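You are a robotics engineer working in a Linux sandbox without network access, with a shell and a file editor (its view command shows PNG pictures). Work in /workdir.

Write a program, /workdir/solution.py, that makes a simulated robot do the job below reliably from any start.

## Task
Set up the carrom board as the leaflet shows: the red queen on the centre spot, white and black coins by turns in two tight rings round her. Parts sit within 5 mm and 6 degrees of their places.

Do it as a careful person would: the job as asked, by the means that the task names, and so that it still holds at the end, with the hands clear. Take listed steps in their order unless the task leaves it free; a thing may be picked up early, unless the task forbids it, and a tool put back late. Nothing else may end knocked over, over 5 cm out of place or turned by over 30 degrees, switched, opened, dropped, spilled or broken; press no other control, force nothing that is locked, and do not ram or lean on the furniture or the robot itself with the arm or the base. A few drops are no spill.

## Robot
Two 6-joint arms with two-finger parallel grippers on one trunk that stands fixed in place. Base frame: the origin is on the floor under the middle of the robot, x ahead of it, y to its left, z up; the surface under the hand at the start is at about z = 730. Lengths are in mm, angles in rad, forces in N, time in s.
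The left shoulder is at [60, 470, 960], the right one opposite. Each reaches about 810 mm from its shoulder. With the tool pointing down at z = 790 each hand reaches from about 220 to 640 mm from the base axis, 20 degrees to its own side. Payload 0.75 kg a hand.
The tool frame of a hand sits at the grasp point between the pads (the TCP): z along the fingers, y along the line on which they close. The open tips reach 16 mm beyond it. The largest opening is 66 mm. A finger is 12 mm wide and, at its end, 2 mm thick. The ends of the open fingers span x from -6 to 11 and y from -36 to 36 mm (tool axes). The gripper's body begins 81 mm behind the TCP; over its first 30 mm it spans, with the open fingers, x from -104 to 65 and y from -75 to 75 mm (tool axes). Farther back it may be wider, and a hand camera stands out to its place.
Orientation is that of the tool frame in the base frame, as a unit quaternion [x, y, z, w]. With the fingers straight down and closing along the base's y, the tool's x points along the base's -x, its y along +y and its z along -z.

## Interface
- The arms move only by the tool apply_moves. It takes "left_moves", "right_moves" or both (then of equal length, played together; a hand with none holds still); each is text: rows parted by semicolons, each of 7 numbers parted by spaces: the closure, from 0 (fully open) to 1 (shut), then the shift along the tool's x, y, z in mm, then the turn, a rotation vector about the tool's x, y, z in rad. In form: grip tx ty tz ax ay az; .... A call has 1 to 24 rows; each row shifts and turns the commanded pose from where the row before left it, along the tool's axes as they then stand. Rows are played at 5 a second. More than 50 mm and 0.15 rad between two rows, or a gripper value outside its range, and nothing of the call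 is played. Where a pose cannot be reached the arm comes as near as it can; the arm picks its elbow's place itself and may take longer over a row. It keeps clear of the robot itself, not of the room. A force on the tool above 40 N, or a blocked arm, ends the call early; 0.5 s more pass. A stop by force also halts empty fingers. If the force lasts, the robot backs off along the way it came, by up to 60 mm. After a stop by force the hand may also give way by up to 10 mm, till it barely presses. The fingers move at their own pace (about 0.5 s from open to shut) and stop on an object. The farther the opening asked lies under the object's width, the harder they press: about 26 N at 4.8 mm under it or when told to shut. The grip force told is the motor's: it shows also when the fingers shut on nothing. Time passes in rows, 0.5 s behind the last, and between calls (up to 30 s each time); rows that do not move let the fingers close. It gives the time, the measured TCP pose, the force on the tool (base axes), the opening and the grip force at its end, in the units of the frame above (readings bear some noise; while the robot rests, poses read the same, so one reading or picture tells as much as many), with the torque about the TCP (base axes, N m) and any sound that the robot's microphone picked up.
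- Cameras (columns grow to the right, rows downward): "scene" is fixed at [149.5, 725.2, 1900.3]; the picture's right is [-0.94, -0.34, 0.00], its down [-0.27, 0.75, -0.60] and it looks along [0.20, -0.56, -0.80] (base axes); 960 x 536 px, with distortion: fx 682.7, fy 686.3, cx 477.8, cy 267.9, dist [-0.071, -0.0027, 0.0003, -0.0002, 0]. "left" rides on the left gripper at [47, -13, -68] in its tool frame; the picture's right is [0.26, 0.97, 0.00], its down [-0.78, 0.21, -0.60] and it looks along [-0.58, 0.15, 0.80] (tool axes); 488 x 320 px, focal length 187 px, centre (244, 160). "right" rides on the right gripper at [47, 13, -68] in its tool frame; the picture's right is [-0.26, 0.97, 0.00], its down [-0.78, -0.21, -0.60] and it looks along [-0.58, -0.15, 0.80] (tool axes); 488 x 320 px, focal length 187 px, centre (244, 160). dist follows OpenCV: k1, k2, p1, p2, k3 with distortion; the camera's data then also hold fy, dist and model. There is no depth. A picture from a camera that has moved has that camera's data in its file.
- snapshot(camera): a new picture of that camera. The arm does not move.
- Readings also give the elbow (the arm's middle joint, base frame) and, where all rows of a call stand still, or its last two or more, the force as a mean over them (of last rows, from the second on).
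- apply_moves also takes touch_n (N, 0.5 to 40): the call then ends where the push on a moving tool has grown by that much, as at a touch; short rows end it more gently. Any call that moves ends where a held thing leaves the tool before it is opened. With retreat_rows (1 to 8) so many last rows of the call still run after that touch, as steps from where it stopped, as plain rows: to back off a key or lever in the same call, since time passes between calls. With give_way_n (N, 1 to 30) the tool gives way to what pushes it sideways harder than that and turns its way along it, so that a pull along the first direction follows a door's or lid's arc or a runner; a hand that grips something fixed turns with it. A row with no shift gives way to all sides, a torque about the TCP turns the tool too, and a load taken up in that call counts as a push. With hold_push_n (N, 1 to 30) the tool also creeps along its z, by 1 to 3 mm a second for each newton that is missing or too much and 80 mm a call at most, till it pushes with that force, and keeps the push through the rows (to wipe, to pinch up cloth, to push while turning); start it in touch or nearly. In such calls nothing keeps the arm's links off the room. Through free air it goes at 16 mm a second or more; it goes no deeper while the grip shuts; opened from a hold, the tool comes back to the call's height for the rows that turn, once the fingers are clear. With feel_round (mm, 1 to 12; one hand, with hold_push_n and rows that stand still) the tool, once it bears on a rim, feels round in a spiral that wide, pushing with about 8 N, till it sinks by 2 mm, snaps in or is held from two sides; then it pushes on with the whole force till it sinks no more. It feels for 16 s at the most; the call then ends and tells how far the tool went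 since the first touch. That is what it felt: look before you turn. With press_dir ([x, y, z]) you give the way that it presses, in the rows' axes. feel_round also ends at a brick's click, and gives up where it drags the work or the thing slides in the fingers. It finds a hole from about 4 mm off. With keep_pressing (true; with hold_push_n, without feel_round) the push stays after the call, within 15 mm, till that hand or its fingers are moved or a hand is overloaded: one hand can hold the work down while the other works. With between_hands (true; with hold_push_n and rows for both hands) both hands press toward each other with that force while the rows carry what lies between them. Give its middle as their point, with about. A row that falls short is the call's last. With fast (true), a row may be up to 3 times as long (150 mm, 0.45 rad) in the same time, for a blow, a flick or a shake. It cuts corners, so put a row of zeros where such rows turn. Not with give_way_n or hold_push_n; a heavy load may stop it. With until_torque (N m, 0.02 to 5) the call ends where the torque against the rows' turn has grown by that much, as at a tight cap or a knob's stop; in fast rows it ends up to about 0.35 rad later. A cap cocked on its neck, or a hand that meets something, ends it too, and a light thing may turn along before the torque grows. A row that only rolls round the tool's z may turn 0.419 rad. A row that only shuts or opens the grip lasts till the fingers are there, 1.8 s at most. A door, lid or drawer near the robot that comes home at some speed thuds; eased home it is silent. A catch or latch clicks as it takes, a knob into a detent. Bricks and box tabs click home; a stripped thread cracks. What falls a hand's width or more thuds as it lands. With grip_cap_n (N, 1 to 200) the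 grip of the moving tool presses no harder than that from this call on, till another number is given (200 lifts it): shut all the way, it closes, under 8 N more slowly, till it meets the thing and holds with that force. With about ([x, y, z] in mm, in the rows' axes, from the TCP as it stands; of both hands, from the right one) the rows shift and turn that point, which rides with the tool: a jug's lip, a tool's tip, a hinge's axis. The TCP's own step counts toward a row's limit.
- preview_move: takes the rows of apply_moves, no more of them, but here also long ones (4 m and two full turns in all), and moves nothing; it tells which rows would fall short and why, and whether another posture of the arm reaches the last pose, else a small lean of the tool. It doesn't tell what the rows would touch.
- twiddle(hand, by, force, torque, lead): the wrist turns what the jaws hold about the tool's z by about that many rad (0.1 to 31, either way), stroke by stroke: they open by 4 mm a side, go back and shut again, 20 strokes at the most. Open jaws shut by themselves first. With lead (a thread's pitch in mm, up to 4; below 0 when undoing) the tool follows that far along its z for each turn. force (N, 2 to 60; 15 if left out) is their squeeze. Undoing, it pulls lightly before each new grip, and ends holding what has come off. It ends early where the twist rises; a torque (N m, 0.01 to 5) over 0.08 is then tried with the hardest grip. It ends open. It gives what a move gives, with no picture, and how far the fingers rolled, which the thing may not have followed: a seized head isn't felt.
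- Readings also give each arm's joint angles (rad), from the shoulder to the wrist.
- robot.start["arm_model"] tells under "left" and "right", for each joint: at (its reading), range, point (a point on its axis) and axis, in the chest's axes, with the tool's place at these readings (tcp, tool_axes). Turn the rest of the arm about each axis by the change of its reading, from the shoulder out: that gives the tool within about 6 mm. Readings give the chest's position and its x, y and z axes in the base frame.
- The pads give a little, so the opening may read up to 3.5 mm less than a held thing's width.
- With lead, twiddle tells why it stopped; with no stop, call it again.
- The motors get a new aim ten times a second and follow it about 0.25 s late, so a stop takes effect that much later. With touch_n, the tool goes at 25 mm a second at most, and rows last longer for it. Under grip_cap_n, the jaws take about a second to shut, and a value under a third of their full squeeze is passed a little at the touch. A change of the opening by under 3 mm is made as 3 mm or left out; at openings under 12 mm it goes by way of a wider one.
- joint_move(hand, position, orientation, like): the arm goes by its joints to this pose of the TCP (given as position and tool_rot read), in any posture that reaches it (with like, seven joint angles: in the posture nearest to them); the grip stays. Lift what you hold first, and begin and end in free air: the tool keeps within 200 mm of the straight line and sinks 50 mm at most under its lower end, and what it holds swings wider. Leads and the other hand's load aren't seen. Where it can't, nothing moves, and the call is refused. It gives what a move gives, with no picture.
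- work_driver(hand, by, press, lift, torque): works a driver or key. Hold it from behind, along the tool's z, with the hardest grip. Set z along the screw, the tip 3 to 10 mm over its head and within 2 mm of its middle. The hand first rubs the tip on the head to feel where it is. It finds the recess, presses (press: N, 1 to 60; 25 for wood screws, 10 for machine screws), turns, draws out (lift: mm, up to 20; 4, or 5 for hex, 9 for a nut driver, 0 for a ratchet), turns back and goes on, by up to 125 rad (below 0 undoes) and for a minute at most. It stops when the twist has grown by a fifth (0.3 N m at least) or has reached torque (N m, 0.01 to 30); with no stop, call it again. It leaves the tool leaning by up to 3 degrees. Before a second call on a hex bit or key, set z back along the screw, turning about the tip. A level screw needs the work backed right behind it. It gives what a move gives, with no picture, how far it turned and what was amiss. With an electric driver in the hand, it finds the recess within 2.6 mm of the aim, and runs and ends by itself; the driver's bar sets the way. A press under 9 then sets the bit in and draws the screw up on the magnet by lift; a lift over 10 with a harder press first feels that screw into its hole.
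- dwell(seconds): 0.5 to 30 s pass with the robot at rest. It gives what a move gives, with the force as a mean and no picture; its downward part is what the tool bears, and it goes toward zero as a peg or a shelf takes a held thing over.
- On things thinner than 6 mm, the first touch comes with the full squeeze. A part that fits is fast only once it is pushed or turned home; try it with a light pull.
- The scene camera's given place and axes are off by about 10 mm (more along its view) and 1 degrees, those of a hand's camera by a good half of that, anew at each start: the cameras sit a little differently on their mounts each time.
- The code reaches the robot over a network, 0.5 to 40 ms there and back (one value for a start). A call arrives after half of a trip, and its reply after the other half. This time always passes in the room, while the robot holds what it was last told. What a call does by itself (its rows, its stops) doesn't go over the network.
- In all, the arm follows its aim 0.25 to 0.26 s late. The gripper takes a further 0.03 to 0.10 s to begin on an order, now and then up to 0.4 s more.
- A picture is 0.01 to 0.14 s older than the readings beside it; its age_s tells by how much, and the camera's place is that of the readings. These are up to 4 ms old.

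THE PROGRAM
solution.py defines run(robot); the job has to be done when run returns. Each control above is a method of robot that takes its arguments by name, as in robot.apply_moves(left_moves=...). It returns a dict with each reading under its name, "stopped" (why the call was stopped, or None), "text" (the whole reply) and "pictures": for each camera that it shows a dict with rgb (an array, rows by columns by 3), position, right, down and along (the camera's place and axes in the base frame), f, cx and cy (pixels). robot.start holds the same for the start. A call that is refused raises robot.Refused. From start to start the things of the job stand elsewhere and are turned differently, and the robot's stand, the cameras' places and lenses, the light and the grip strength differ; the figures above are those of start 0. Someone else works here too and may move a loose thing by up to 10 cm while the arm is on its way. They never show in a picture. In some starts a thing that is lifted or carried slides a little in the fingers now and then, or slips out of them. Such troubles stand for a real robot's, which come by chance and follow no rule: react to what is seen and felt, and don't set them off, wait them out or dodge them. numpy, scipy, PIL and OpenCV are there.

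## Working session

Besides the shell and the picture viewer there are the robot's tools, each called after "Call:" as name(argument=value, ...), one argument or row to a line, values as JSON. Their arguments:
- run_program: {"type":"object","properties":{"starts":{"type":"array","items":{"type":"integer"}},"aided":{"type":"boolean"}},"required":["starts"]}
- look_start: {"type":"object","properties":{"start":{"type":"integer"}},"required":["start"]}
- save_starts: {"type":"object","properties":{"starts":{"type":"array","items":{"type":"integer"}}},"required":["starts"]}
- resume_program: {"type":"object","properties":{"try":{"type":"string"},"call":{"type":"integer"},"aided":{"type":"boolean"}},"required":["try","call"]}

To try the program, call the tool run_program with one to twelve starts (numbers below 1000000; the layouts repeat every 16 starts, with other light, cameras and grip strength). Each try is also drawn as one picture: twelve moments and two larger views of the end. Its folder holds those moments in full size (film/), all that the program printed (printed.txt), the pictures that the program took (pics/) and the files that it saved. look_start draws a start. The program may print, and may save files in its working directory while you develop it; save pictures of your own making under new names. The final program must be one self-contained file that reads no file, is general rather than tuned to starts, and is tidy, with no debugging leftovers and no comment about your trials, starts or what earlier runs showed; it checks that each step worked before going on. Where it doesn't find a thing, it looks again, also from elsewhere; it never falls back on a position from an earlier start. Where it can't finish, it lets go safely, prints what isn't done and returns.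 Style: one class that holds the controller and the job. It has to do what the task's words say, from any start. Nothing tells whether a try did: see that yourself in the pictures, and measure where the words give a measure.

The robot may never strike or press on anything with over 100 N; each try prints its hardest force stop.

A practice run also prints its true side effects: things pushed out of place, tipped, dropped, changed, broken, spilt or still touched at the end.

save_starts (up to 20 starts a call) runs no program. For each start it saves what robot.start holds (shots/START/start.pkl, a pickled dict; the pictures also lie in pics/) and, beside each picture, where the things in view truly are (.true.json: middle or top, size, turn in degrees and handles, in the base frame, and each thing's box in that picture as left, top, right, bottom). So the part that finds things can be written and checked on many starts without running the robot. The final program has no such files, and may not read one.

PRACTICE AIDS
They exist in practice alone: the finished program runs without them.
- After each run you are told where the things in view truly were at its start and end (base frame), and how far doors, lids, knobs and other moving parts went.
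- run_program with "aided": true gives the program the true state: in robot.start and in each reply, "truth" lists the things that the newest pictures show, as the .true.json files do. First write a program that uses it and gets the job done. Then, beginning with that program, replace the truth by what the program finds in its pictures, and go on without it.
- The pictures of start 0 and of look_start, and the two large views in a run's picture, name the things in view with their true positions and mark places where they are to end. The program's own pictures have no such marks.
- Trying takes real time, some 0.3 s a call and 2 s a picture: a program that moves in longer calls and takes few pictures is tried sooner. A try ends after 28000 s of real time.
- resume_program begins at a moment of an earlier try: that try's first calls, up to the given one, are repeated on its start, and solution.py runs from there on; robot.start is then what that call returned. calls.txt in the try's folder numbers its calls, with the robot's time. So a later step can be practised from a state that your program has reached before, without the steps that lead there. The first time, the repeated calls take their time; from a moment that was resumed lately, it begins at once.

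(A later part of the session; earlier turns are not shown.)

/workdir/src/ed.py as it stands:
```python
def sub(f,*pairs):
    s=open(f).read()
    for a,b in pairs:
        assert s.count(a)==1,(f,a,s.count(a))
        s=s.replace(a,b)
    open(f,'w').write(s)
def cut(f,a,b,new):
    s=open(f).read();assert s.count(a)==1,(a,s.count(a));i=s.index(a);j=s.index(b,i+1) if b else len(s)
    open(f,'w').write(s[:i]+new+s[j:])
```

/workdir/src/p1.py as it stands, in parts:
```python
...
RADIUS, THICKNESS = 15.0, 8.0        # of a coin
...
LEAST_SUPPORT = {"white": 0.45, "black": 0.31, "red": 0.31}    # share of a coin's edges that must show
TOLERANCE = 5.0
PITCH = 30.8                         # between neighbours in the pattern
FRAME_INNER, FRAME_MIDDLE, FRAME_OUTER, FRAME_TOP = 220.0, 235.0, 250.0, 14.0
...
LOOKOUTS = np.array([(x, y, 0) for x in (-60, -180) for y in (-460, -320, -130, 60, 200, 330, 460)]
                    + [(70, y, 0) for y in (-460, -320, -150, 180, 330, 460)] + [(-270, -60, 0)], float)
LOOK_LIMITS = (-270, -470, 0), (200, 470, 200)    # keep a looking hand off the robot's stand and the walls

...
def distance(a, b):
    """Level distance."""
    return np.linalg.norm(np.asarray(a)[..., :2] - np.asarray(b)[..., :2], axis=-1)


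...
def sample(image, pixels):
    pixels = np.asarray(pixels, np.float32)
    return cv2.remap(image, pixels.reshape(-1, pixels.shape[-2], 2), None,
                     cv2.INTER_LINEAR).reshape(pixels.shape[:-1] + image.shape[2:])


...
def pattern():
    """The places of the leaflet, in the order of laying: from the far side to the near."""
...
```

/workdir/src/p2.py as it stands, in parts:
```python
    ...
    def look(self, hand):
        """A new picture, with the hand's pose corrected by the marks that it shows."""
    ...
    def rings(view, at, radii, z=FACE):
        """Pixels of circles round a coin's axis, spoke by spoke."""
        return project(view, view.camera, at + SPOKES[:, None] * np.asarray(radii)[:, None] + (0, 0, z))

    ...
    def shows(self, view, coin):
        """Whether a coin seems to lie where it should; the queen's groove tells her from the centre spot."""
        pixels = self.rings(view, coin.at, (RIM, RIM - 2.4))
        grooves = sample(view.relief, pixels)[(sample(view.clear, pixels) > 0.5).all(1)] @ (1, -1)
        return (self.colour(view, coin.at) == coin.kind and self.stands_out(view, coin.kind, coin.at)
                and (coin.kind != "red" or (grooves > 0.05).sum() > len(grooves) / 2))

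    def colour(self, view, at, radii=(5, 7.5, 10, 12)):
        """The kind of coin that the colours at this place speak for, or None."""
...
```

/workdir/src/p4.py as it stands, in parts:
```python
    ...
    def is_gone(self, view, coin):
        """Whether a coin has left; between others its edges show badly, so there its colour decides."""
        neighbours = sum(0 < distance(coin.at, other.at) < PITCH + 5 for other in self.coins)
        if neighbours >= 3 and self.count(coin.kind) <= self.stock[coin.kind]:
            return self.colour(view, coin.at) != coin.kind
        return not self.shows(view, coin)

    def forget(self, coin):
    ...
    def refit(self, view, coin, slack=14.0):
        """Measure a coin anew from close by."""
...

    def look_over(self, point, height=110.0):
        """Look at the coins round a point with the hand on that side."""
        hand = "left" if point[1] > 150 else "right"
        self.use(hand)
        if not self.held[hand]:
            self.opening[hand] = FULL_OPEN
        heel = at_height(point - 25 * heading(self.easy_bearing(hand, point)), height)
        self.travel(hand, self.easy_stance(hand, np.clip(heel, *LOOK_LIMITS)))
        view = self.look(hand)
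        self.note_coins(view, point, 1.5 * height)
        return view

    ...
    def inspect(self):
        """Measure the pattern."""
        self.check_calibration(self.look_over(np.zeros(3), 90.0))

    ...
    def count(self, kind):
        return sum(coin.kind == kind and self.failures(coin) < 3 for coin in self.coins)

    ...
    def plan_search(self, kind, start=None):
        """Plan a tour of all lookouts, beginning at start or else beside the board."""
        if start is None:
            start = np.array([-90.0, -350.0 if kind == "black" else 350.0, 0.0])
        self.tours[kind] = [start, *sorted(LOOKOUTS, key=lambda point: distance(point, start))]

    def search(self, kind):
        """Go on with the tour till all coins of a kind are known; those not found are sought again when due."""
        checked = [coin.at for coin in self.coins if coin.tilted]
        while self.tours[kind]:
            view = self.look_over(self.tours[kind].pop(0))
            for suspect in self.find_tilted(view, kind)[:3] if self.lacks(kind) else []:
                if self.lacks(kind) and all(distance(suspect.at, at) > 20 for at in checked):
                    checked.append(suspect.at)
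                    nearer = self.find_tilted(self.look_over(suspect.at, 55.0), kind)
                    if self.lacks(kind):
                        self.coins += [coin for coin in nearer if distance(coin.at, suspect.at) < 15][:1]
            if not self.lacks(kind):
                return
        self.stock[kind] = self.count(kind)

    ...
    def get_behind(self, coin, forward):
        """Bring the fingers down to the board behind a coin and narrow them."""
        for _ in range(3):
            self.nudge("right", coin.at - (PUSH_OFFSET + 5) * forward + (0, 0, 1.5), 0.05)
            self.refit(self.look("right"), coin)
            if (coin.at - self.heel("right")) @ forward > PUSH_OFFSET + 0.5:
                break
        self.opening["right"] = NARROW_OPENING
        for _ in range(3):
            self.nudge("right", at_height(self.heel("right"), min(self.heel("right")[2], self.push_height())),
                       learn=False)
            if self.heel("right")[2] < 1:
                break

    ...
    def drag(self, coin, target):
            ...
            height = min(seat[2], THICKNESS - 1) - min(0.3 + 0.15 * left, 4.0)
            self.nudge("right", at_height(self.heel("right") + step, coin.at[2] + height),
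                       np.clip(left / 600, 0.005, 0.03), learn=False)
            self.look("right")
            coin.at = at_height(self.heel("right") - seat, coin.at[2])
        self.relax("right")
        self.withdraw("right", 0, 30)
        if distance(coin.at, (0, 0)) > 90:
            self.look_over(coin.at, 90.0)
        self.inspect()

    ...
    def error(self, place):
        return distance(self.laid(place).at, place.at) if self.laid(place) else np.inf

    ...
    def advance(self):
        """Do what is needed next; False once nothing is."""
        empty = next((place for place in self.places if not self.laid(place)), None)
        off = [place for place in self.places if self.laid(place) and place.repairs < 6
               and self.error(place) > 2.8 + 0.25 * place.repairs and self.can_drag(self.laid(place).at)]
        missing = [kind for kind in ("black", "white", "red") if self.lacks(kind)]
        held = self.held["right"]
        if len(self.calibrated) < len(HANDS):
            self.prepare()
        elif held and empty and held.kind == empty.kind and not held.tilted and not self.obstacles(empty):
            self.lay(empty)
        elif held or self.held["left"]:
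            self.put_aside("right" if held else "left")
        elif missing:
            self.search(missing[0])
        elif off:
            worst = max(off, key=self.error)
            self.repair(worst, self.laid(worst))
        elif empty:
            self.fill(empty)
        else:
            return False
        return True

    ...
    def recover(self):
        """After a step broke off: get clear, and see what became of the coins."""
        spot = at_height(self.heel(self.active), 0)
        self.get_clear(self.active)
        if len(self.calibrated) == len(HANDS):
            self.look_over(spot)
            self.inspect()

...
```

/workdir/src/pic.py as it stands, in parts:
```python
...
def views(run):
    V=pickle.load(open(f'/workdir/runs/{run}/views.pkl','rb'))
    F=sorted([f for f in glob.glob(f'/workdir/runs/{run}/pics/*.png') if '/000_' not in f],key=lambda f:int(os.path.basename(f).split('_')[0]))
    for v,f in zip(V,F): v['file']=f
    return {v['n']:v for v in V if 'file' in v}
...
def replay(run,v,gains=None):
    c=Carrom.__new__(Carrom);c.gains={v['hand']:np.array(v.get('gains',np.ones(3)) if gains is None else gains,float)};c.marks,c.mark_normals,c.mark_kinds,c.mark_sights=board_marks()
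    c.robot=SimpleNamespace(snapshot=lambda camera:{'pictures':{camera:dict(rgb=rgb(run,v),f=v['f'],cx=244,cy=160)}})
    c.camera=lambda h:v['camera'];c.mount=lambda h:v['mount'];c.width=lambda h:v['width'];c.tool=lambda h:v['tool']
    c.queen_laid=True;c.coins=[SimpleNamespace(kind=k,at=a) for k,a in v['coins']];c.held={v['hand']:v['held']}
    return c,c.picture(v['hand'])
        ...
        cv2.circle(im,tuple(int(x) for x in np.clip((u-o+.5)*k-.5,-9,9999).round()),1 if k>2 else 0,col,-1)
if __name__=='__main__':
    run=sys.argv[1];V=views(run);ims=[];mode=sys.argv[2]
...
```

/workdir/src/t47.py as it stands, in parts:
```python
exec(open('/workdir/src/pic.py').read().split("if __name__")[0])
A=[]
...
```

```bash
cd /workdir/src; python3 - <<'E'
from ed import sub
sub('p2.py',('''(grooves > 0.05).sum() > len(grooves) / 2))''','''(grooves > 0.045).sum() > 0.36 * len(grooves)))'''))
sub('p4.py',('''        """Whether a coin has left; between others its edges show badly, so there its colour decides."""
        neighbours = sum(0 < distance(coin.at, other.at) < PITCH + 5 for other in self.coins)
        if neighbours >= 3 and self.count(coin.kind) <= self.stock[coin.kind]:
            return self.colour(view, coin.at) != coin.kind
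        return not self.shows(view, coin)
''','''        """Whether a coin has left; the queen, hard to tell from the centre spot, stays once she is hemmed in."""
        neighbours = sum(0 < distance(coin.at, other.at) < PITCH + 5 for other in self.coins)
        hemmed_in = coin.kind == "red" and neighbours > 2 and self.count("red") == 1
        return not hemmed_in and not self.shows(view, coin)
'''),
('''        """Plan a tour of all lookouts, beginning at start or else beside the board."""
        if start is None:
            start = np.array([-90.0, -350.0 if kind == "black" else 350.0, 0.0])
        self.tours[kind] = [start, *sorted(LOOKOUTS, key=lambda point: distance(point, start))]
''','''        """Plan a tour of all lookouts, beginning at start or else beside the board."""
        if start is None:
            start = np.array([-90.0, -350.0 if kind == "black" else 350.0, 0.0])
        lookouts = sorted(LOOKOUTS, key=lambda point: distance(point, start))
        self.tours[kind] = [(start, FAR_LOOK), (start, NEAR_LOOK)] + [(point, FAR_LOOK) for point in lookouts]
'''),
('''self.look_over(self.tours[kind].pop(0))''','''self.look_over(*self.tours[kind].pop(0))'''),
('''self.look_over(suspect.at, 55.0)''','''self.look_over(suspect.at, NEAR_LOOK)'''),
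('''def look_over(self, point, height=110.0):''','''def look_over(self, point, height):'''),
('''self.look_over(np.zeros(3), 90.0)''','''self.look_over(np.zeros(3), MIDDLE_LOOK)'''),
('''self.look_over(coin.at, 90.0)''','''self.look_over(coin.at, MIDDLE_LOOK)'''),
('''            self.look_over(spot)
''','''            self.look_over(spot, FAR_LOOK)
'''),
('''        self.refit(self.look("right"), coin)
        for short, height in ((3, 8), (0.5, 4), (0, -3)):
''','''        self.refit(self.look("right"), coin)
        if distance(coin.at, target) < GOOD_ENOUGH:
            return
        for short, height in ((3, 8), (0.5, 4), (0, -3)):
'''),
('''self.error(place) > 2.8 + 0.25''','''self.error(place) > GOOD_ENOUGH + 0.25'''))
sub('p1.py',('''TOLERANCE = 5.0
''','''TOLERANCE, GOOD_ENOUGH = 5.0, 2.8    # of a coin from its place
'''),('''LOOK_LIMITS =''','''NEAR_LOOK, MIDDLE_LOOK, FAR_LOOK = 55.0, 90.0, 110.0    # heights of a looking hand
LOOK_LIMITS ='''))
E
cat > t48.py <<'E'
exec(open('/workdir/src/pic.py').read().split("if __name__")[0])
for run in sys.argv[1:]:
    V=views(run);R=[];B=[]
    for n,v in V.items():
        if 'note' not in v or not v['on'] or distance(v['note'][0],(0,0))>130: continue
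        c,view=replay(run,v);W=[a for k,a in v['coins'] if k=='white' and distance(a,(0,0))<70]
        E=[p.at for p in pattern() if all(distance(p.at,a)>20 for k,a in v['coins']) and p.kind=='white']
        for L,out in((W,R),(E,B)):
          for at in L:
            if sample(view.clear,c.rings(view,at,[RADIUS])).mean()<=.85: continue
            px=c.rings(view,at,(12.3,14.5,17.5));px=px[(sample(view.clear,px[:,:2])>.5).all(1)]
            out.append((np.median(sample(view.relief,px)@(1,-1,0)),c.colour(view,at)=='white'))
    R,B=np.array(R),np.array(B)
    print(run,len(R),'white min',np.sort(R[:,0])[:3],'colour fails',(R[:,1]==0).sum(),'| bare max',np.sort(B[:,0])[-2:],'white-ish %.2f'%B[:,1].mean())
E
python3 t48.py 035_start213 035_start222 035_start223 035_start219 035_start209 030_start57
```

```text
035_start213 127 white min [0.07 0.2  0.21] colour fails 0 | bare max [0.06 0.06] white-ish 0.70
035_start222 68 white min [0.16 0.17 0.25] colour fails 0 | bare max [0.04 0.04] white-ish 0.80
035_start223 67 white min [0.31 0.31 0.32] colour fails 0 | bare max [0.03 0.03] white-ish 0.82
035_start219 242 white min [0.23 0.23 0.26] colour fails 0 | bare max [0.04 0.05] white-ish 0.72
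035_start209 54 white min [0.26 0.3  0.31] colour fails 0 | bare max [0.04 0.07] white-ish 0.75
030_start57 92 white min [0.24 0.28 0.29] colour fails 0 | bare max [0.04 0.04] white-ish 0.68
```

```bash
cd /workdir/src && wc -l p*.py && cat mk.sh && cat p1.py
```

```text
  324 p1.py
  366 p2.py
  264 p3.py
  557 p4.py
   33 pic.py
 1544 total
#!/bin/bash
# mk.sh [limit|final]
cd /workdir/src
if [ "$1" = final ]; then cat p1.py p2.py p3.py p4.py > ../solution.py
else (cat p1.py p2.py p3.py p4.py dbg.py; echo "LIMIT=${1:-99999}") > ../solution.py; fi
python3 -m py_compile ../solution.py && echo built
"""Set up a carrom board: the queen in the centre, two rings of coins round her.

All places are in the board's frame (mm): the origin on the centre spot, x away
from the robot, z up.  The hand cameras find their pose from the marks printed
on the board, which corrects the joint readings.  The left hand brings the coins
on its side to the board.  The right hand sets each coin down a little short of
its place and pushes it home slowly, as coins glide on the board.  The pattern
is inspected after every coin, and one that is off is drawn back by its top.
"""
from collections import Counter
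from itertools import combinations, permutations, product
from types import SimpleNamespace

import cv2
import numpy as np
from scipy.spatial.transform import Rotation

HANDS = ("left", "right")
SIDE = {"left": -1, "right": 1}
JOINTS = [0, 1, 3, 4, 5, 6]          # the third of the seven readings is no joint
WAIST, SHOULDER, ELBOW, FOREARM, WRIST = range(5)
FOLDING = np.array([0, -0.5, 1, 0, -0.5, 0])    # joint motion that draws the wrist straight towards the shoulder
FULL_OPEN = 66.0
WRIST_TO_TCP = 199.7
REACH = 587.0                        # shoulder to wrist, with the shoulder near its stop
LEAST_TILT, MOST_TILT = 0.33, 0.72   # of the fingers from the vertical
LEAST_SWING = 0.15                   # of their lean from the arm's direction, for the last joint's stop
TRAVEL_HEIGHT = 42.0
MOST_SAG = 9.0                       # under a move's goal, beyond which the commanded pose counts as lost
MOST_STEPS, MOST_CALIBRATIONS, MOST_KNOCKS = 200, 8, 6
PICK_OPENING, NARROW_OPENING, DRAG_OPENING = 44.0, 14.0, 5.0
GRIP_OFFSET, PUSH_OFFSET = 5.5, 23.5     # of a coin's middle ahead of the heel
STAND_FRONT, STAND_TOP = 215.0, 850.0    # the robot's stand with a margin, base frame
HEEL = np.array([-6.2, 0.0, 17.0])   # lowest edge of the leaning fingers, tool axes

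RADIUS, THICKNESS = 15.0, 8.0        # of a coin
RIM, FACE = 12.5, 7.3                # radius and height of the ridge round its face
LEAST_SUPPORT = {"white": 0.45, "black": 0.31, "red": 0.31}    # share of a coin's edges that must show
TOLERANCE, GOOD_ENOUGH = 5.0, 2.8    # of a coin from its place
PITCH = 30.8                         # between neighbours in the pattern
FRAME_INNER, FRAME_MIDDLE, FRAME_OUTER, FRAME_TOP = 220.0, 235.0, 250.0, 14.0
TRAY_FLOOR = -8.0
POCKETS = np.array([(x, y) for x in (-198, 198) for y in (-198, 198)], float)
RED_DOTS = np.array([(0, 0, 0)] + [(sx * x, sy * y, 0) for x, y in ((154, 124), (124, 154))
                                   for sx in (-1, 1) for sy in (-1, 1)], float)
BLACK_LINE, RED_LINE, RED_EDGE = range(3)
THIN_LINE_SIGHT = 190.0
BOARD_COLOUR = np.array([175.0, 150.0, 108.0])    # in a balanced picture

LAY_BEARING = np.pi / 3              # along a row of the pattern, so the fingers pass between its coins
RING_ROAD = 115.0                    # radius on which coins are carried round the pattern
SIDING = 163.0                       # radius on which they are put aside or handed over
SIDING_ANGLES = np.radians([146, 123, 168, 102, 189, 210, 231, 252, 273, 294, 315])
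PARKING = {"left": np.array([-110.0, 350.0, 90.0]), "right": np.array([-70.0, -260.0, 90.0])}
CALIBRATION = {"left": [(-110, 110, 70), (-70, 120, 60), (-120, 130, 140), (-100, 110, 60), (-160, 60, 80),
                        (-20, 190, 90)],
               "right": [(-40, -110, 60), (-110, -20, 60), (-60, -60, 130), (-110, 100, 60), (-140, -150, 60),
                         (40, -170, 70)]}
LOOKOUTS = np.array([(x, y, 0) for x in (-60, -180) for y in (-460, -320, -130, 60, 200, 330, 460)]
                    + [(70, y, 0) for y in (-460, -320, -150, 180, 330, 460)] + [(-270, -60, 0)], float)
NEAR_LOOK, MIDDLE_LOOK, FAR_LOOK = 55.0, 90.0, 110.0    # heights of a looking hand
LOOK_LIMITS = (-270, -470, 0), (200, 470, 200)    # keep a looking hand off the robot's stand and the walls

# Rows of the estimated state: per arm the joint offsets, the camera's shift on
# its mount and the joints' play in the present pose; then the robot's base.
OFFSET, MOUNT, PLAY = ({"left": k, "right": k + 3} for k in range(3))
BASE = 6
ARM_SIGMA = [[0.02, 0.025, 0.03, 0.04, 0.04, 0.04], [0.012] * 3 + [7.0] * 3,
             [0.0007, 0.001, 0.001, 0.0015, 0.0015, 0.0015]]
BASE_SIGMA = [1e-5, 1e-5, 0.5, 300.0, 300.0, 1.5]


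def turn(vector):
    return cv2.Rodrigues(np.asarray(vector, float))[0]


def rotation_vector(matrix):
    skew = np.array([matrix[2, 1] - matrix[1, 2], matrix[0, 2] - matrix[2, 0], matrix[1, 0] - matrix[0, 1]]) / 2
    sine = np.linalg.norm(skew) + 1e-12
    return skew / sine * np.arctan2(sine, (np.trace(matrix) - 1) / 2)


def pose(position, rotation):
    result = np.eye(4)
    result[:3, :3], result[:3, 3] = rotation, position
    return result


def pose_from_axes(position, axes):
    return pose(position, Rotation.from_matrix(np.transpose(axes)).as_matrix())


def shifted(frame, step):
    """The frame, turned by step[:3] and shifted by step[3:]."""
    return pose(frame[:3, 3] + step[3:], turn(step[:3]) @ frame[:3, :3])


def step_between(start, end):
    return np.r_[rotation_vector(end[:3, :3] @ start[:3, :3].T), end[:3, 3] - start[:3, 3]]


def transform(frame, points):
    return np.asarray(points, float) @ frame[:3, :3].T + frame[:3, 3]


def heading(angle):
    """Level unit vectors."""
    return np.stack([np.cos(angle), np.sin(angle), np.zeros_like(angle, float)], -1)


SPOKES = heading(np.arange(60) * np.pi / 30)


def at_height(xy, z):
    xy = np.asarray(xy, float)[..., :2]
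    return np.concatenate([xy, np.full(xy.shape[:-1] + (1,), z)], -1)


def distance(a, b):
    """Level distance."""
    return np.linalg.norm(np.asarray(a)[..., :2] - np.asarray(b)[..., :2], axis=-1)


def distance_from_way(point, start, end):
    """Level distance from the straight way between two points."""
    way = (end - start)[:2]
    return distance(point, start[:2] + way * np.clip((point - start)[:2] @ way / (way @ way + 1e-9), 0, 1))


def off_centre(point):
    """The distance from the centre as the square frame measures it."""
    return np.abs(np.asarray(point)[..., :2]).max(-1)


def project(view, camera, points):
    local = (np.asarray(points, float) - camera[:3, 3]) @ camera[:3, :3]
    return view.focal * local[..., :2] / np.maximum(local[..., 2:], 1.0) + view.centre


def on_plane(view, pixels, z):
    rays = at_height((pixels - view.centre) / view.focal, 1.0) @ view.camera[:3, :3].T
    return view.camera[:3, 3] + rays * (z - view.camera[2, 3]) / np.minimum(rays[..., 2:], -1e-3)


def sample(image, pixels):
    pixels = np.asarray(pixels, np.float32)
    return cv2.remap(image, pixels.reshape(-1, pixels.shape[-2], 2), None,
                     cv2.INTER_LINEAR).reshape(pixels.shape[:-1] + image.shape[2:])


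def robust_fit(residuals, x, information, scale, noise):
    """Gauss-Newton against a zero-mean prior, blind to residuals well over scale."""
    for _ in range(4):
        errors = residuals(x)
        jacobian = np.stack([residuals(x + d) - errors for d in 1e-4 * np.eye(len(x))], 1) / 1e-4
        weights = (noise * (1 + (errors / scale) ** 2)) ** -2
        total = jacobian.T @ (weights[:, None] * jacobian) + information
        x = x - np.linalg.solve(total, jacobian.T @ (weights * errors) + information @ x)
    return x, total, residuals(x)


def board_marks():
    """Points on the printed marks, each with its outward normal, its kind and from how far it surely shows."""
    marks = []

    def circle(centre, radius, kind, count, sight=THIN_LINE_SIGHT):
        normals = heading((np.arange(count) + 0.5) * 2 * np.pi / count)
        marks.append((at_height(centre, 0) + radius * normals, normals, np.full(count, kind), np.full(count, sight)))

    def line(start, end, angle, count):
        marks.append((at_height(np.linspace(start, end, count), 0), heading(np.full(count, angle)),
                      np.full(count, BLACK_LINE), np.full(count, THIN_LINE_SIGHT)))

    circle((0, 0), 81.35, BLACK_LINE, 180, np.inf)
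    circle((0, 0), 77.0, RED_LINE, 120)
    for dot in RED_DOTS[1:]:
        circle(dot, 8.45, RED_EDGE, 14, np.inf)
    for k in range(4):
        angle = k * np.pi / 2
        quarter = turn([0, 0, angle])[:2, :2]
        for x in (142, 166):
            line(quarter @ (x, -106), quarter @ (x, 106), angle, 44)
        line(quarter @ (112, 112), quarter @ (160, 160), angle - np.pi / 4, 16)
        circle(quarter @ (93.9, 93.9), 16.65, BLACK_LINE, 24)
    return [np.concatenate(part) for part in zip(*marks)]


def pattern():
    """The places of the leaflet, in the order of laying: from the far side to the near."""
    places = [("red", np.zeros(3))]
    for k in range(6):
        angle = k * np.pi / 3
        places += [("black" if k % 2 else "white", PITCH * heading(angle)),
                   ("white", 2 * PITCH * heading(angle)),
                   ("black", np.sqrt(3) * PITCH * heading(angle + np.pi / 6))]
    places.sort(key=lambda place: (-round(place[1] @ heading(LAY_BEARING)), np.linalg.norm(place[1])))
    return [SimpleNamespace(kind=kind, at=at, repairs=0) for kind, at in places]


def first_estimate():
    """The state and its covariance before anything is seen: exact arms and the board ahead of the robot."""
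    state = np.zeros((7, 6))
    state[BASE, 3:] = -550.0, 100.0, -744.0
    return state, np.diag(np.ravel(ARM_SIGMA * 2 + [BASE_SIGMA]) ** 2)


def new_coin(kind, at, support, tilted=False):
    """A coin as far as it is known: at is the middle of its underside, or of its foot if it is tilted."""
    return SimpleNamespace(kind=kind, at=at, support=support, tilted=tilted)


class Interrupted(Exception):
    """A step was cut short and has to be begun anew."""


class Unfinished(Exception):
    """The job cannot go on."""


class Carrom:
    """Controller and job."""

    def __init__(self, robot):
        self.robot = robot
        self.reading = robot.start
        self.model = robot.start["arm_model"]
        self.chest = np.array(robot.start["chest position"], float)
        self.marks, self.mark_normals, self.mark_kinds, self.mark_sights = board_marks()
        self.state, self.covariance = first_estimate()
        self.flange, self.nominal_mount, self.fingertips = {}, {}, {}
        self.gains = {hand: np.ones(3) for hand in HANDS}
        for hand in HANDS:
            picture = robot.start["pictures"][hand]
            self.flange[hand] = pose_from_axes(self.model[hand]["tcp"], self.model[hand]["tool_axes"])
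            camera = pose_from_axes(picture["position"], [picture[axis] for axis in ("right", "down", "along")])
            self.nominal_mount[hand] = np.linalg.inv(self.forward(hand, self.joints(hand))) @ camera
        self.places, self.coins, self.tried = pattern(), [], []
        self.stock = Counter(place.kind for place in self.places)
        self.tours = {}
        self.calibrated, self.calibrations_left, self.active = set(), MOST_CALIBRATIONS, "right"
        self.knocks = 0
        self.aim = {hand: self.joints(hand) for hand in HANDS}
        self.way = {hand: np.ones(6) for hand in HANDS}
        self.extra_lag = {hand: np.zeros((2, 6)) for hand in HANDS}
        self.command = dict.fromkeys(HANDS)
        self.opening = dict.fromkeys(HANDS, FULL_OPEN)
        self.held = dict.fromkeys(HANDS)

    # ---- Where the hands truly are

    def joints(self, hand):
        return np.array(self.reading[hand + "_joint angles"], float)[JOINTS]

    def true_joints(self, hand):
        return self.joints(hand) + self.state[OFFSET[hand]] + self.state[PLAY[hand]]

    def width(self, hand):
        return self.reading[hand + "_grip_width"]

    def forward(self, hand, angles):
        """The tool's pose in the base frame at these joint angles."""
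        model = self.model[hand]
        frame = pose(self.chest, np.eye(3))
        for angle, joint in zip(angles, JOINTS):
            point = np.array(model["point"][joint])
            rotation = turn(np.array(model["axis"][joint]) * (angle - model["at"][joint]))
            frame = frame @ pose(point - rotation @ point, rotation)
        return frame @ self.flange[hand]

    def base(self):
        return shifted(np.eye(4), self.state[BASE])

    def tool(self, hand, angles=None):
        return self.base() @ self.forward(hand, self.true_joints(hand) if angles is None else angles)

    def heel(self, hand, angles=None):
        return transform(self.tool(hand, angles), HEEL)

    def mount(self, hand):
        return shifted(self.nominal_mount[hand], self.state[MOUNT[hand]])

    def camera(self, hand):
        return self.tool(hand) @ self.mount(hand)

    def loosen(self, row, sigma):
        """Allow for a change in one row of the state."""
        spread = np.zeros(self.state.shape)
        spread[row] = sigma
        self.covariance = self.covariance + np.diag(spread.ravel() ** 2)

    def fuse(self, view, predict, match, reaches, least, noise=2.0):
        """Kalman update from points of known place that are found in a picture.

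        predict() is the camera's pose by the state; match(camera, reach) gives
        the points, their pixels and the directions along which these hold.
        The update is made only if at least so many of them agree.
        """
        prior, state = predict(), self.state
        columns = []
        for nudge in 1e-4 * np.eye(state.size):
            self.state = state + nudge.reshape(state.shape)
            columns.append(step_between(prior, predict()) / 1e-4)
        self.state = state
        jacobian = np.transpose(columns)
        spread = jacobian @ self.covariance @ jacobian.T
        information, step = np.linalg.inv(spread), np.zeros(6)
        for reach in reaches:
            points, pixels, normals = match(shifted(prior, step), reach)
            if len(points) < least:
                return False
            scale = max(0.4, reach / 4)
            step, total, errors = robust_fit(
                lambda x: ((project(view, shifted(prior, x), points) - pixels) * normals).sum(1),
                step, information, scale, min(2 * scale, noise))
        if (np.abs(errors) < 1.75 * scale).sum() < max(least, len(errors) / 2):
            return False
        gain = self.covariance @ jacobian.T @ information
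        for _ in range(3):
            missing = step_between(predict(), shifted(prior, step))
            self.state = self.state + (gain @ missing).reshape(state.shape)
        self.covariance = self.covariance - gain @ (spread - np.linalg.inv(total)) @ gain.T
        self.covariance = (self.covariance + self.covariance.T) / 2
        return True
```

```bash
cd /workdir/src && cat p2.py
```

```text
    # ---- Seeing the board and the fingers

    def picture(self, hand):
        """A new picture, as maps of the features that marks and coins show in."""
        shot = self.robot.snapshot(camera=hand)["pictures"][hand]
        rgb = np.float32(shot["rgb"] * self.gains[hand])
        image = cv2.GaussianBlur(rgb, (0, 0), 0.7) + 4
        red, green, blue = cv2.split(image)
        ground = cv2.morphologyEx(image, cv2.MORPH_CLOSE, np.ones((7, 7), np.uint8))
        wood = cv2.erode(np.uint8((ground[..., 0] > 55) & (ground[..., 1] > 0.6 * ground[..., 0])), None)
        ink = (1 - image / ground) * wood[..., None]
        warmth = np.minimum(red - blue, 2.2 * (green - blue).clip(0) + 8)
        view = SimpleNamespace(
            hand=hand, image=image, focal=shot["f"], centre=np.array([shot["cx"], shot["cy"]]),
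            camera=self.camera(hand), on_board=False, redness=(red - green) / (red + green + 20),
            warmth=warmth / max(np.percentile(warmth, 85), 30),
            black_ink=ink[..., 0], red_ink=1.5 * np.maximum(ink[..., 1] - ink[..., 0], 0),
            relief=np.log(cv2.GaussianBlur(rgb @ np.float32([0.4, 0.25, 0.35]), (0, 0), 0.5) + 14))
        view.clear = self.clear_of_fingers(view)
        return view

    def clear_of_fingers(self, view):
        """Mask of the pixels that neither the hand's own fingers hide nor a coin between them."""
        hulls = [[(-6, 5.5, 1, 16.5), (-14, 14, 22, -30), (-20, 12, 34, -62)],
                 [(-14, 18, 30, -38), (-14, 20, 40, -62)]]
        if self.held[view.hand]:
            hulls.append([(-16, 14, -RADIUS, 8), (-16, 14, -RADIUS, 20)])
        mask = np.ones(view.image.shape[:2], np.uint8)
        for side in (-1, 1):
            for hull in hulls:
                corners = [(x, side * (self.width(view.hand) / 2 + y), z)
                           for back, front, thick, z in hull for x in (back, front) for y in (0, thick)]
                pixels = np.clip(project(view, self.mount(view.hand), corners), -3000, 3000)
                cv2.fillConvexPoly(mask, cv2.convexHull(np.int32(pixels.round())), 0)
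        mask[[0, -1]] = mask[:, [0, -1]] = 0
        return np.float32(cv2.erode(mask, np.ones((5, 5), np.uint8)))

    @staticmethod
    def cross_sections(view, camera, points, normals, reach):
        """Short rows of pixels across a level curve: the pixels, their normals, the rows."""
        pixels = project(view, camera, points)
        along = project(view, camera, points + 0.3 * np.cross((0, 0, 1), normals)) - pixels
        across = along[:, ::-1] * (-1, 1) / (np.linalg.norm(along, axis=1, keepdims=True) + 1e-9)
        offsets = np.arange(-reach - 1, reach + 1.01, 0.5)
        return across, pixels[:, None] + offsets[:, None] * across[:, None]

    @staticmethod
    def peaks(rows, values, least):
        """The best peak of each row, the middle being favoured: its pixel and whether it counts."""
        count = values.shape[1]
        favour = np.exp(-0.5 * np.linspace(-1, 1, count) ** 2)
        inner = values[:, 1:-1]
        is_peak = (inner >= values[:, :-2]) & (inner >= values[:, 2:])
        best = np.argmax(inner * is_peak * favour[1:-1], 1) + 1
        row = np.arange(len(values))
        before, top, after = (values[row, best + k] for k in (-1, 0, 1))
        fraction = np.clip(0.5 * (before - after) / np.minimum(before - 2 * top + after, -1e-6), -1, 1)
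        pixels = rows[row, best] + fraction[:, None] * (rows[:, 1] - rows[:, 0])
        return pixels, is_peak[row, best - 1] & (top > least)

    def marks_in_view(self, view, camera):
        seen = sample(view.clear, project(view, camera, self.marks)) > 0.5
        at_coin_height = self.marks + (camera[:3, 3] - self.marks) * THICKNESS / camera[2, 3]
        for coin in self.coins:
            seen &= (distance(self.marks, coin.at) > RADIUS + 4) & (distance(at_coin_height, coin.at) > RADIUS + 1)
        return seen

    def match_marks(self, view, camera, seen, reach):
        """Find these marks within reach of where they should be: their points, pixels and normals."""
        if not seen.any():
            return np.zeros((0, 3)), np.zeros((0, 2)), np.zeros((0, 2))
        points, kinds = self.marks[seen], self.mark_kinds[seen]
        across, rows = self.cross_sections(view, camera, points, self.mark_normals[seen], reach)
        normal = across[:, None]

        def smooth(image, shift=0.0):
            return sum(sample(image, rows + shift * normal + k * normal[..., ::-1] * (1, -1))
                       for k in (-1, 0, 1)) / 3

        edge = (smooth(view.redness, -1) - smooth(view.redness, 1)) * (smooth(view.redness, -2.5) > 0.3)
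        values = np.choose(kinds[:, None], [smooth(view.black_ink), smooth(view.red_ink), edge])
        pixels, found = self.peaks(rows, values, 0.07)
        return points[found], pixels[found], across[found]

    def agreement(self, view):
        """The share of the marks that must show in a picture and do so where the state has them."""
        camera = self.camera(view.hand)
        due = self.marks_in_view(view, camera) & (np.linalg.norm(self.marks - camera[:3, 3], axis=1) < self.mark_sights)
        if due.sum() < 12:
            return 0.0
        points, pixels, across = self.match_marks(view, camera, due, 2)
        return (np.abs(((project(view, camera, points) - pixels) * across).sum(1)) < 0.9).sum() / due.sum()

    def track_board(self, view, before, reaches, least, agreement):
        """Correct the state by the marks; if the picture does not bear the result out, go back to before."""
        def match(camera, reach):
            return self.match_marks(view, camera, self.marks_in_view(view, camera), reach)

        view.on_board = (self.fuse(view, lambda: self.camera(view.hand), match, reaches, least)
                         and self.agreement(view) > agreement)
        if not view.on_board:
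            self.state, self.covariance = before
        view.camera = self.camera(view.hand)
        return view.on_board

    def look(self, hand):
        """A new picture, with the hand's pose corrected by the marks that it shows."""
        view, before = self.picture(hand), (self.state, self.covariance)
        if not self.track_board(view, before, (5, 3, 2), 40, 0.8):
            self.loosen(OFFSET[hand], 0.003)
            self.loosen(BASE, (0, 0, 0.005, 3, 3, 0))    # the board may have slid a little
            self.track_board(view, before, (14, 9, 6, 4, 2, 2), 60, 0.65)
        return view

    @staticmethod
    def pairings(view, pixels):
        """Ways to pair red blobs with the board's dots, the likeliest first; -1 stands for no dot."""
        blobs, dots, scores = on_plane(view, pixels, 0.0) @ (1, 1j, 0), RED_DOTS @ (1, 1j, 0), Counter()
        for (blob, other_blob), (dot, other_dot) in product(combinations(blobs, 2), permutations(dots, 2)):
            ratio = (other_blob - blob) / (other_dot - dot)
            if abs(np.log(ratio)) < 0.6:
                centre = blob - ratio * dot
                gaps = np.abs(blobs[:, None] - centre - ratio * dots)
                pairing = tuple(np.where(gaps.min(1) < 22, gaps.argmin(1), -1))
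                score = np.exp(-0.5 * (gaps.min(0) / 15) ** 2).sum() - abs(centre) / 400 - abs(np.log(ratio))
                scores[pairing] = max(scores[pairing], score)
        return [np.array(pairing) for pairing, _ in scores.most_common(8)]

    def find_board(self, view, least):
        """Find the board anywhere in a picture: roughly by at least so many red dots, then by all marks."""
        _, _, boxes, pixels = cv2.connectedComponentsWithStats(np.uint8(view.redness * view.clear > 0.3))
        pixels = pixels[1:][boxes[1:, cv2.CC_STAT_AREA] >= 10]

        def match(camera, reach):
            gaps = distance(pixels[:, None], project(view, camera, RED_DOTS))
            dots = pairing if reach > 100 else np.where(gaps.min(1) < 22, gaps.argmin(1), -1)
            return (np.repeat(RED_DOTS[dots[dots >= 0]], 2, 0), np.repeat(pixels[dots >= 0], 2, 0),
                    np.tile(np.eye(2), ((dots >= 0).sum(), 1)))

        before = self.state, self.covariance
        for agreement, pairing in product((0.92, 0.8, 0.65), self.pairings(view, pixels)):
            if self.fuse(view, lambda: self.camera(view.hand), match, (400, 60, 16, 8), 2 * least, 1.0):
                self.covariance = before[1]    # the dots give only a start, as some are partly hidden
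                if self.track_board(view, before, (10, 6, 4, 2, 2), 90, agreement):
                    self.balance(view)
                    return True
        return False

    def balance(self, view):
        """Even out the light and the camera's colour cast by the bare board beside the marks."""
        pixels = project(view, view.camera, self.marks + 8 * self.mark_normals)
        colours = sample(view.image, pixels)[sample(view.clear, pixels) > 0.5]
        self.gains[view.hand] *= BOARD_COLOUR / np.median(colours, 0)

    def fingertip_edges(self, view, side):
        """The two edges that a fingertip shows against the board, for fuse."""
        corners = np.array([(5.0, side * (self.width(view.hand) / 2 + thick), 16.0) for thick in (2, 0)])
        origin = project(view, self.mount(view.hand), corners[1]) - (45, 40)
        red = view.image[..., 0]
        patch = sample(red, origin + np.stack(np.meshgrid(*[np.arange(0, 90, 0.25)] * 2), -1))
        dark = cv2.threshold(np.uint8(np.minimum(patch, 160)), 0, 1, cv2.THRESH_BINARY_INV | cv2.THRESH_OTSU)[1]
        dark = cv2.morphologyEx(dark, cv2.MORPH_OPEN, cv2.getStructuringElement(cv2.MORPH_ELLIPSE, (11, 11)))
        labels = cv2.connectedComponents(dark)[1]
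        border = labels[:, 0 if side < 0 else -1]
        if not border.any():
            return []
        finger = np.uint8(labels == np.bincount(border[border > 0]).argmax())
        outline = max(cv2.findContours(finger, cv2.RETR_EXTERNAL, cv2.CHAIN_APPROX_NONE)[0], key=len)[:, 0]
        outline = origin + np.roll(outline, -np.argmax(outline @ (-0.6 * side, -0.8)), 0) / 4
        if len(outline) < 200:
            return []
        front, end = sorted((outline[16:60], outline[-60:-16]), key=lambda edge: -side * edge[:, 0].mean())
        edges = []
        for corner, edge in zip(corners, (front, end[np.linalg.norm(end - outline[0], axis=1) < 12])):
            if len(edge) < 10:
                continue
            normal = np.linalg.svd(edge - edge.mean(0))[2][1]
            rows = edge[:, None] + np.arange(-3, 3.01, 0.5)[:, None] * normal
            edge = self.peaks(rows, np.abs(sample(red, rows + normal / 2) - sample(red, rows - normal / 2)), 0)[0]
            edges.append((corner, edge.mean(0), np.linalg.svd(edge - edge.mean(0))[2][1]))
        return edges

    def fit_mount(self, view, edges):
        """Find how the camera sits on the hand from the fingertips' edges."""
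        found = [np.array(part) for part in zip(*edges)]
        return len(edges) >= 10 and self.fuse(view, lambda: self.mount(view.hand), lambda *_: found,
                                              (200, 20, 8, 4, 2.4), 9)

    # ---- Seeing coins

    @staticmethod
    def rings(view, at, radii, z=FACE):
        """Pixels of circles round a coin's axis, spoke by spoke."""
        return project(view, view.camera, at + SPOKES[:, None] * np.asarray(radii)[:, None] + (0, 0, z))

    def face_points(self, view, at, reach):
        """Match the groove and rim of a coin's face: points, their pixels, which are found, which in view."""
        radii = RIM + np.arange(-reach - 0.3, reach + 0.31, 0.3)
        rows = [self.rings(view, at, radii + offset) for offset in (-4.8, -2.4, 0, 2.0)]
        dish, groove, rim, side = (sample(view.relief, row) for row in rows)
        clear = np.minimum(sample(view.clear, rows[1]), sample(view.clear, rows[3])) > 0.5
        ridge = 0.5 * (dish - groove) + (rim - groove) + np.minimum(rim - side, rim - groove + 0.05)
        grooved = np.minimum(rim - groove, dish - groove + 0.02) > 0.012
        pixels, found = self.peaks(rows[2], ridge * clear, 0.03)
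        return at + RIM * SPOKES + (0, 0, FACE), pixels, found & grooved.any(1), clear[:, len(radii) // 2]

    def outline_points(self, view, at, reach):
        """The same for the outline against the wood, which is all that a dark coin shows from afar."""
        eye, rounding = view.camera[:3, 3], 1.5
        edge = at + (14.4 - rounding) * SPOKES
        slant = ((eye - edge) * SPOKES).sum(1, keepdims=True) / (eye[2] - at[2] - THICKNESS / 2)
        points = (edge + rounding * (SPOKES - slant * (0, 0, 1)) / np.hypot(1, slant)
                  + np.where(slant > 0, rounding, THICKNESS - rounding) * (0, 0, 1))
        across, rows = self.cross_sections(view, view.camera, points, SPOKES, reach + 1.5)
        clear = sample(view.clear, rows) > 0.5
        rise = sample(view.warmth, rows + across[:, None]) - sample(view.warmth, rows - across[:, None])
        return points, *self.peaks(rows, rise * clear, 0.06), clear[:, clear.shape[1] // 2]

    def fit_coin(self, view, guess, slack):
        """The coin within about slack of guess, or None."""
        kind = self.colour(view, guess)
        if not kind:
            return None
        on_spot = kind == "red" and distance(guess, (0, 0)) < 35
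        outlined = kind != "white" and not on_spot
        matchers = [self.face_points, self.outline_points][:1 + outlined]
        spokes = np.tile(SPOKES, (len(matchers), 1))
        height_sigma = 0.3 if self.floor_level(guess) == 0 else 3.5
        information, shift = np.diag(np.array([10.0, 10.0, height_sigma]) ** -2), np.zeros(3)
        pixels_per_mm = view.focal / np.linalg.norm(view.camera[:3, 3] - guess)
        for reach in (slack, 1.6, 1.2):
            points, pixels, found, visible = map(np.concatenate, zip(*(match(view, guess + shift, reach)
                                                                       for match in matchers)))
            found &= visible
            if found.mean() < 0.2:
                return None
            across = self.cross_sections(view, view.camera, points, spokes, 0)[0][found]
            points, pixels, scale = points[found] - shift, pixels[found], reach / 3 * pixels_per_mm
            shift, _, errors = robust_fit(
                lambda x: ((project(view, view.camera, points + x) - pixels) * across).sum(1),
                shift, information, scale, 1.5 * scale)
        at, support = guess + shift, (np.abs(errors) < max(0.6, 0.55 * pixels_per_mm)).sum() / len(spokes)
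        needed = (0.32 if outlined else 0.42) if self.stands_out(view, kind, at) else 0.68
        if support < max(0.18, needed * visible.mean()) or distance(at, POCKETS).min() < 22:
            return None
        coin = new_coin(kind, at, support)
        return None if on_spot and distance(at, (0, 0)) < 12 and not self.shows(view, coin) else coin

    def stands_out(self, view, kind, at):
        """Whether the rim differs from its surroundings as that of such a coin does."""
        pixels = self.rings(view, at, (12.3, 14.5, 17.5))
        pixels = pixels[(sample(view.clear, pixels[:, :2]) > 0.5).all(1)]
        if len(pixels) < 8:
            return False
        if kind == "red":
            return np.percentile(sample(view.redness, pixels)[:, 0], 20) > 0.18
        if kind == "black":
            on_bare_board = off_centre(at) < FRAME_INNER - 3 * RADIUS    # where nothing else is dark
            return on_bare_board or np.percentile(sample(view.warmth, pixels) @ (-1, 0, 1), 70) > 0.3
        return np.median(sample(view.relief, pixels) @ (1, -1, 0)) > 0.06

    def shows(self, view, coin):
        """Whether a coin seems to lie where it should; the queen's groove tells her from the centre spot."""
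        pixels = self.rings(view, coin.at, (RIM, RIM - 2.4))
        grooves = sample(view.relief, pixels)[(sample(view.clear, pixels) > 0.5).all(1)] @ (1, -1)
        return (self.colour(view, coin.at) == coin.kind and self.stands_out(view, coin.kind, coin.at)
                and (coin.kind != "red" or (grooves > 0.045).sum() > 0.36 * len(grooves)))

    def colour(self, view, at, radii=(5, 7.5, 10, 12)):
        """The kind of coin that the colours at this place speak for, or None."""
        def colours(circles, z):
            pixels = self.rings(view, at, circles, z)
            return sample(view.image, pixels)[sample(view.clear, pixels) > 0.5]

        inside = colours(radii, FACE)
        reds, greens, blues = colours((22, 30, 45, 70, 100), 0).T
        wood = (reds > 50) & (reds < 1.7 * greens) & (reds > 1.25 * blues)
        if len(inside) < 30 or wood.sum() < 12:
            return None
        (red, green, blue), reds, blues = np.median(inside, 0), reds[wood], blues[wood]
        if red > 1.7 * green and red > 50:
            return "red"
        if red < 0.66 * np.median(reds) and red - blue < 0.4 * np.median(reds - blues) and blue > 0.66 * red:
            return "black"
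        if red > 0.45 * np.median(reds) and blue / red > np.percentile(blues / reds, 30):
            return "white"
        return None

    @staticmethod
    def floor_level(xy):
        """The height that a coin is likely to lie at."""
        out = off_centre(xy)
        return 0.0 if out < FRAME_INNER else FRAME_TOP if out < FRAME_OUTER else TRAY_FLOOR

    def find_coins(self, view, middle, span):
        """All coins that the picture shows within span of middle."""
        steps = np.arange(-span - 16, span + 16, 0.8)
        grid = at_height(np.stack(np.meshgrid(steps, steps), -1) + middle[:2], self.floor_level(middle) + FACE)
        pixels = project(view, view.camera, grid)
        clear = cv2.erode(sample(view.clear, pixels), None)
        dx, dy = np.meshgrid(*[0.8 * np.arange(-23, 24)] * 2)
        radius = np.hypot(dx, dy) + 1e-6

        def ring(size, blur=0.6):
            weights = np.exp(-0.5 * ((radius - size) / blur) ** 2)
            return weights / weights.sum()

        visible, coins = np.maximum(cv2.filter2D(clear, -1, ring(RIM)), 0.6), []
        for image, rise in ((view.relief, 0.45 * ring(11.3) - 0.23 * ring(8.9) - 0.32 * ring(13.7)),
                            (view.warmth, 0.55 * ring(RADIUS, 1.2))):
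            gy, gx = np.gradient(sample(image, pixels))
            weight = clear / (np.hypot(gx, gy) + 0.012)
            score = (cv2.filter2D(gx * weight, -1, rise * dx / radius)
                     + cv2.filter2D(gy * weight, -1, rise * dy / radius)) / visible
            for face in grid[(score > 0.13) & (score == cv2.dilate(score, np.ones((19, 19))))]:
                level = self.floor_level(face)
                guess = at_height(on_plane(view, project(view, view.camera, face), level + FACE), level)
                if guess[0] < FRAME_OUTER and distance(guess, middle) < span:
                    coins.append(self.fit_coin(view, guess, 2.0))
        coins = sorted(filter(None, coins), key=lambda coin: -coin.support)
        return [coin for k, coin in enumerate(coins)
                if all(distance(coin.at, other.at) > 22 for other in coins[:k])]

    @staticmethod
    def oval_scores(image, clear):
        """For each pixel of a view from above, at 1 mm a pixel: how well edges outline a tilted coin round it."""
        gy, gx = np.gradient(np.log(cv2.medianBlur(image, 5) + 20), axis=(0, 1))
        edges = ((gx + 1j * gy) ** 2).sum(-1)
        edges *= cv2.erode(clear, None) / (np.abs(edges) + 0.03 ** 2)
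        facing = [cv2.dilate(np.float32((edges * np.exp(-2j * np.pi * k / 16)).real.clip(0) ** 2), None)
                  for k in range(16)]
        rim, scores = np.exp(2j * np.pi * np.arange(32) / 32), np.zeros(edges.shape)
        for width in (6.0, 8.5, 11.0, 13.0, 15.0):
            for axis in np.exp(1j * np.pi * np.arange(12) / 12):
                points = axis * (15.5 * rim.real + 1j * width * rim.imag)
                normals = np.angle(axis * (width * rim.real + 15.5j * rim.imag)) * 16 / np.pi
                hits = np.array([np.roll(facing[round(normal) % 16], (-round(point.imag), -round(point.real)), (0, 1))
                                 for point, normal in zip(points, normals)])
                quarters = np.roll(hits, 4, 0).reshape(4, 8, *scores.shape).mean(1)
                scores = np.maximum(scores, (quarters.mean(0) + quarters.min(0)) / 2)
        return scores

    def find_tilted(self, view, kind):
        """Coins below the camera that lean or stand on edge, the best first; their feet are clear of the frame."""
        steps, eye = np.arange(-120.0, 120.0), view.camera[:3, 3]
        grid = at_height(np.stack(np.meshgrid(steps, steps), -1) + eye[:2], 7.0)
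        pixels = project(view, view.camera, grid)
        scores = self.oval_scores(sample(view.image, pixels), sample(view.clear, pixels))
        scores *= distance(grid, eye) < min(100.0, 0.75 * eye[2])
        coins = []
        for row, column in np.argwhere((scores > 0.6) & (scores == cv2.dilate(scores, np.ones((25, 25))))):
            inside = off_centre(grid[row, column]) < FRAME_MIDDLE
            middle = on_plane(view, pixels[row, column], 13.0 if inside else 1.0)
            out = off_centre(middle)
            foot = at_height(middle * (min(out, FRAME_INNER - 11) if inside else max(out, FRAME_OUTER + 11)) / out,
                             0.0 if inside else TRAY_FLOOR)
            of_the_board = (distance(middle, POCKETS).min() < 15
                            or (kind == "red" and distance(middle, RED_DOTS).min() < 12))
            wood = sample(view.warmth, self.rings(view, foot, (19, 23), 0)) > 0.15
            on_table = inside or (middle[0] > -FRAME_OUTER - 20 and wood.mean() > 0.35)
            known = any(distance(coin.at, foot) < 13 for coin in self.coins if not coin.tilted)
            of_the_kind = self.colour(view, middle - (0, 0, FACE), (1.5, 3, 4.5)) == kind
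            if of_the_kind and on_table and not of_the_board and not known:
                coins.append(new_coin(kind, foot, scores[row, column], True))
        return sorted(coins, key=lambda coin: -coin.support)
```

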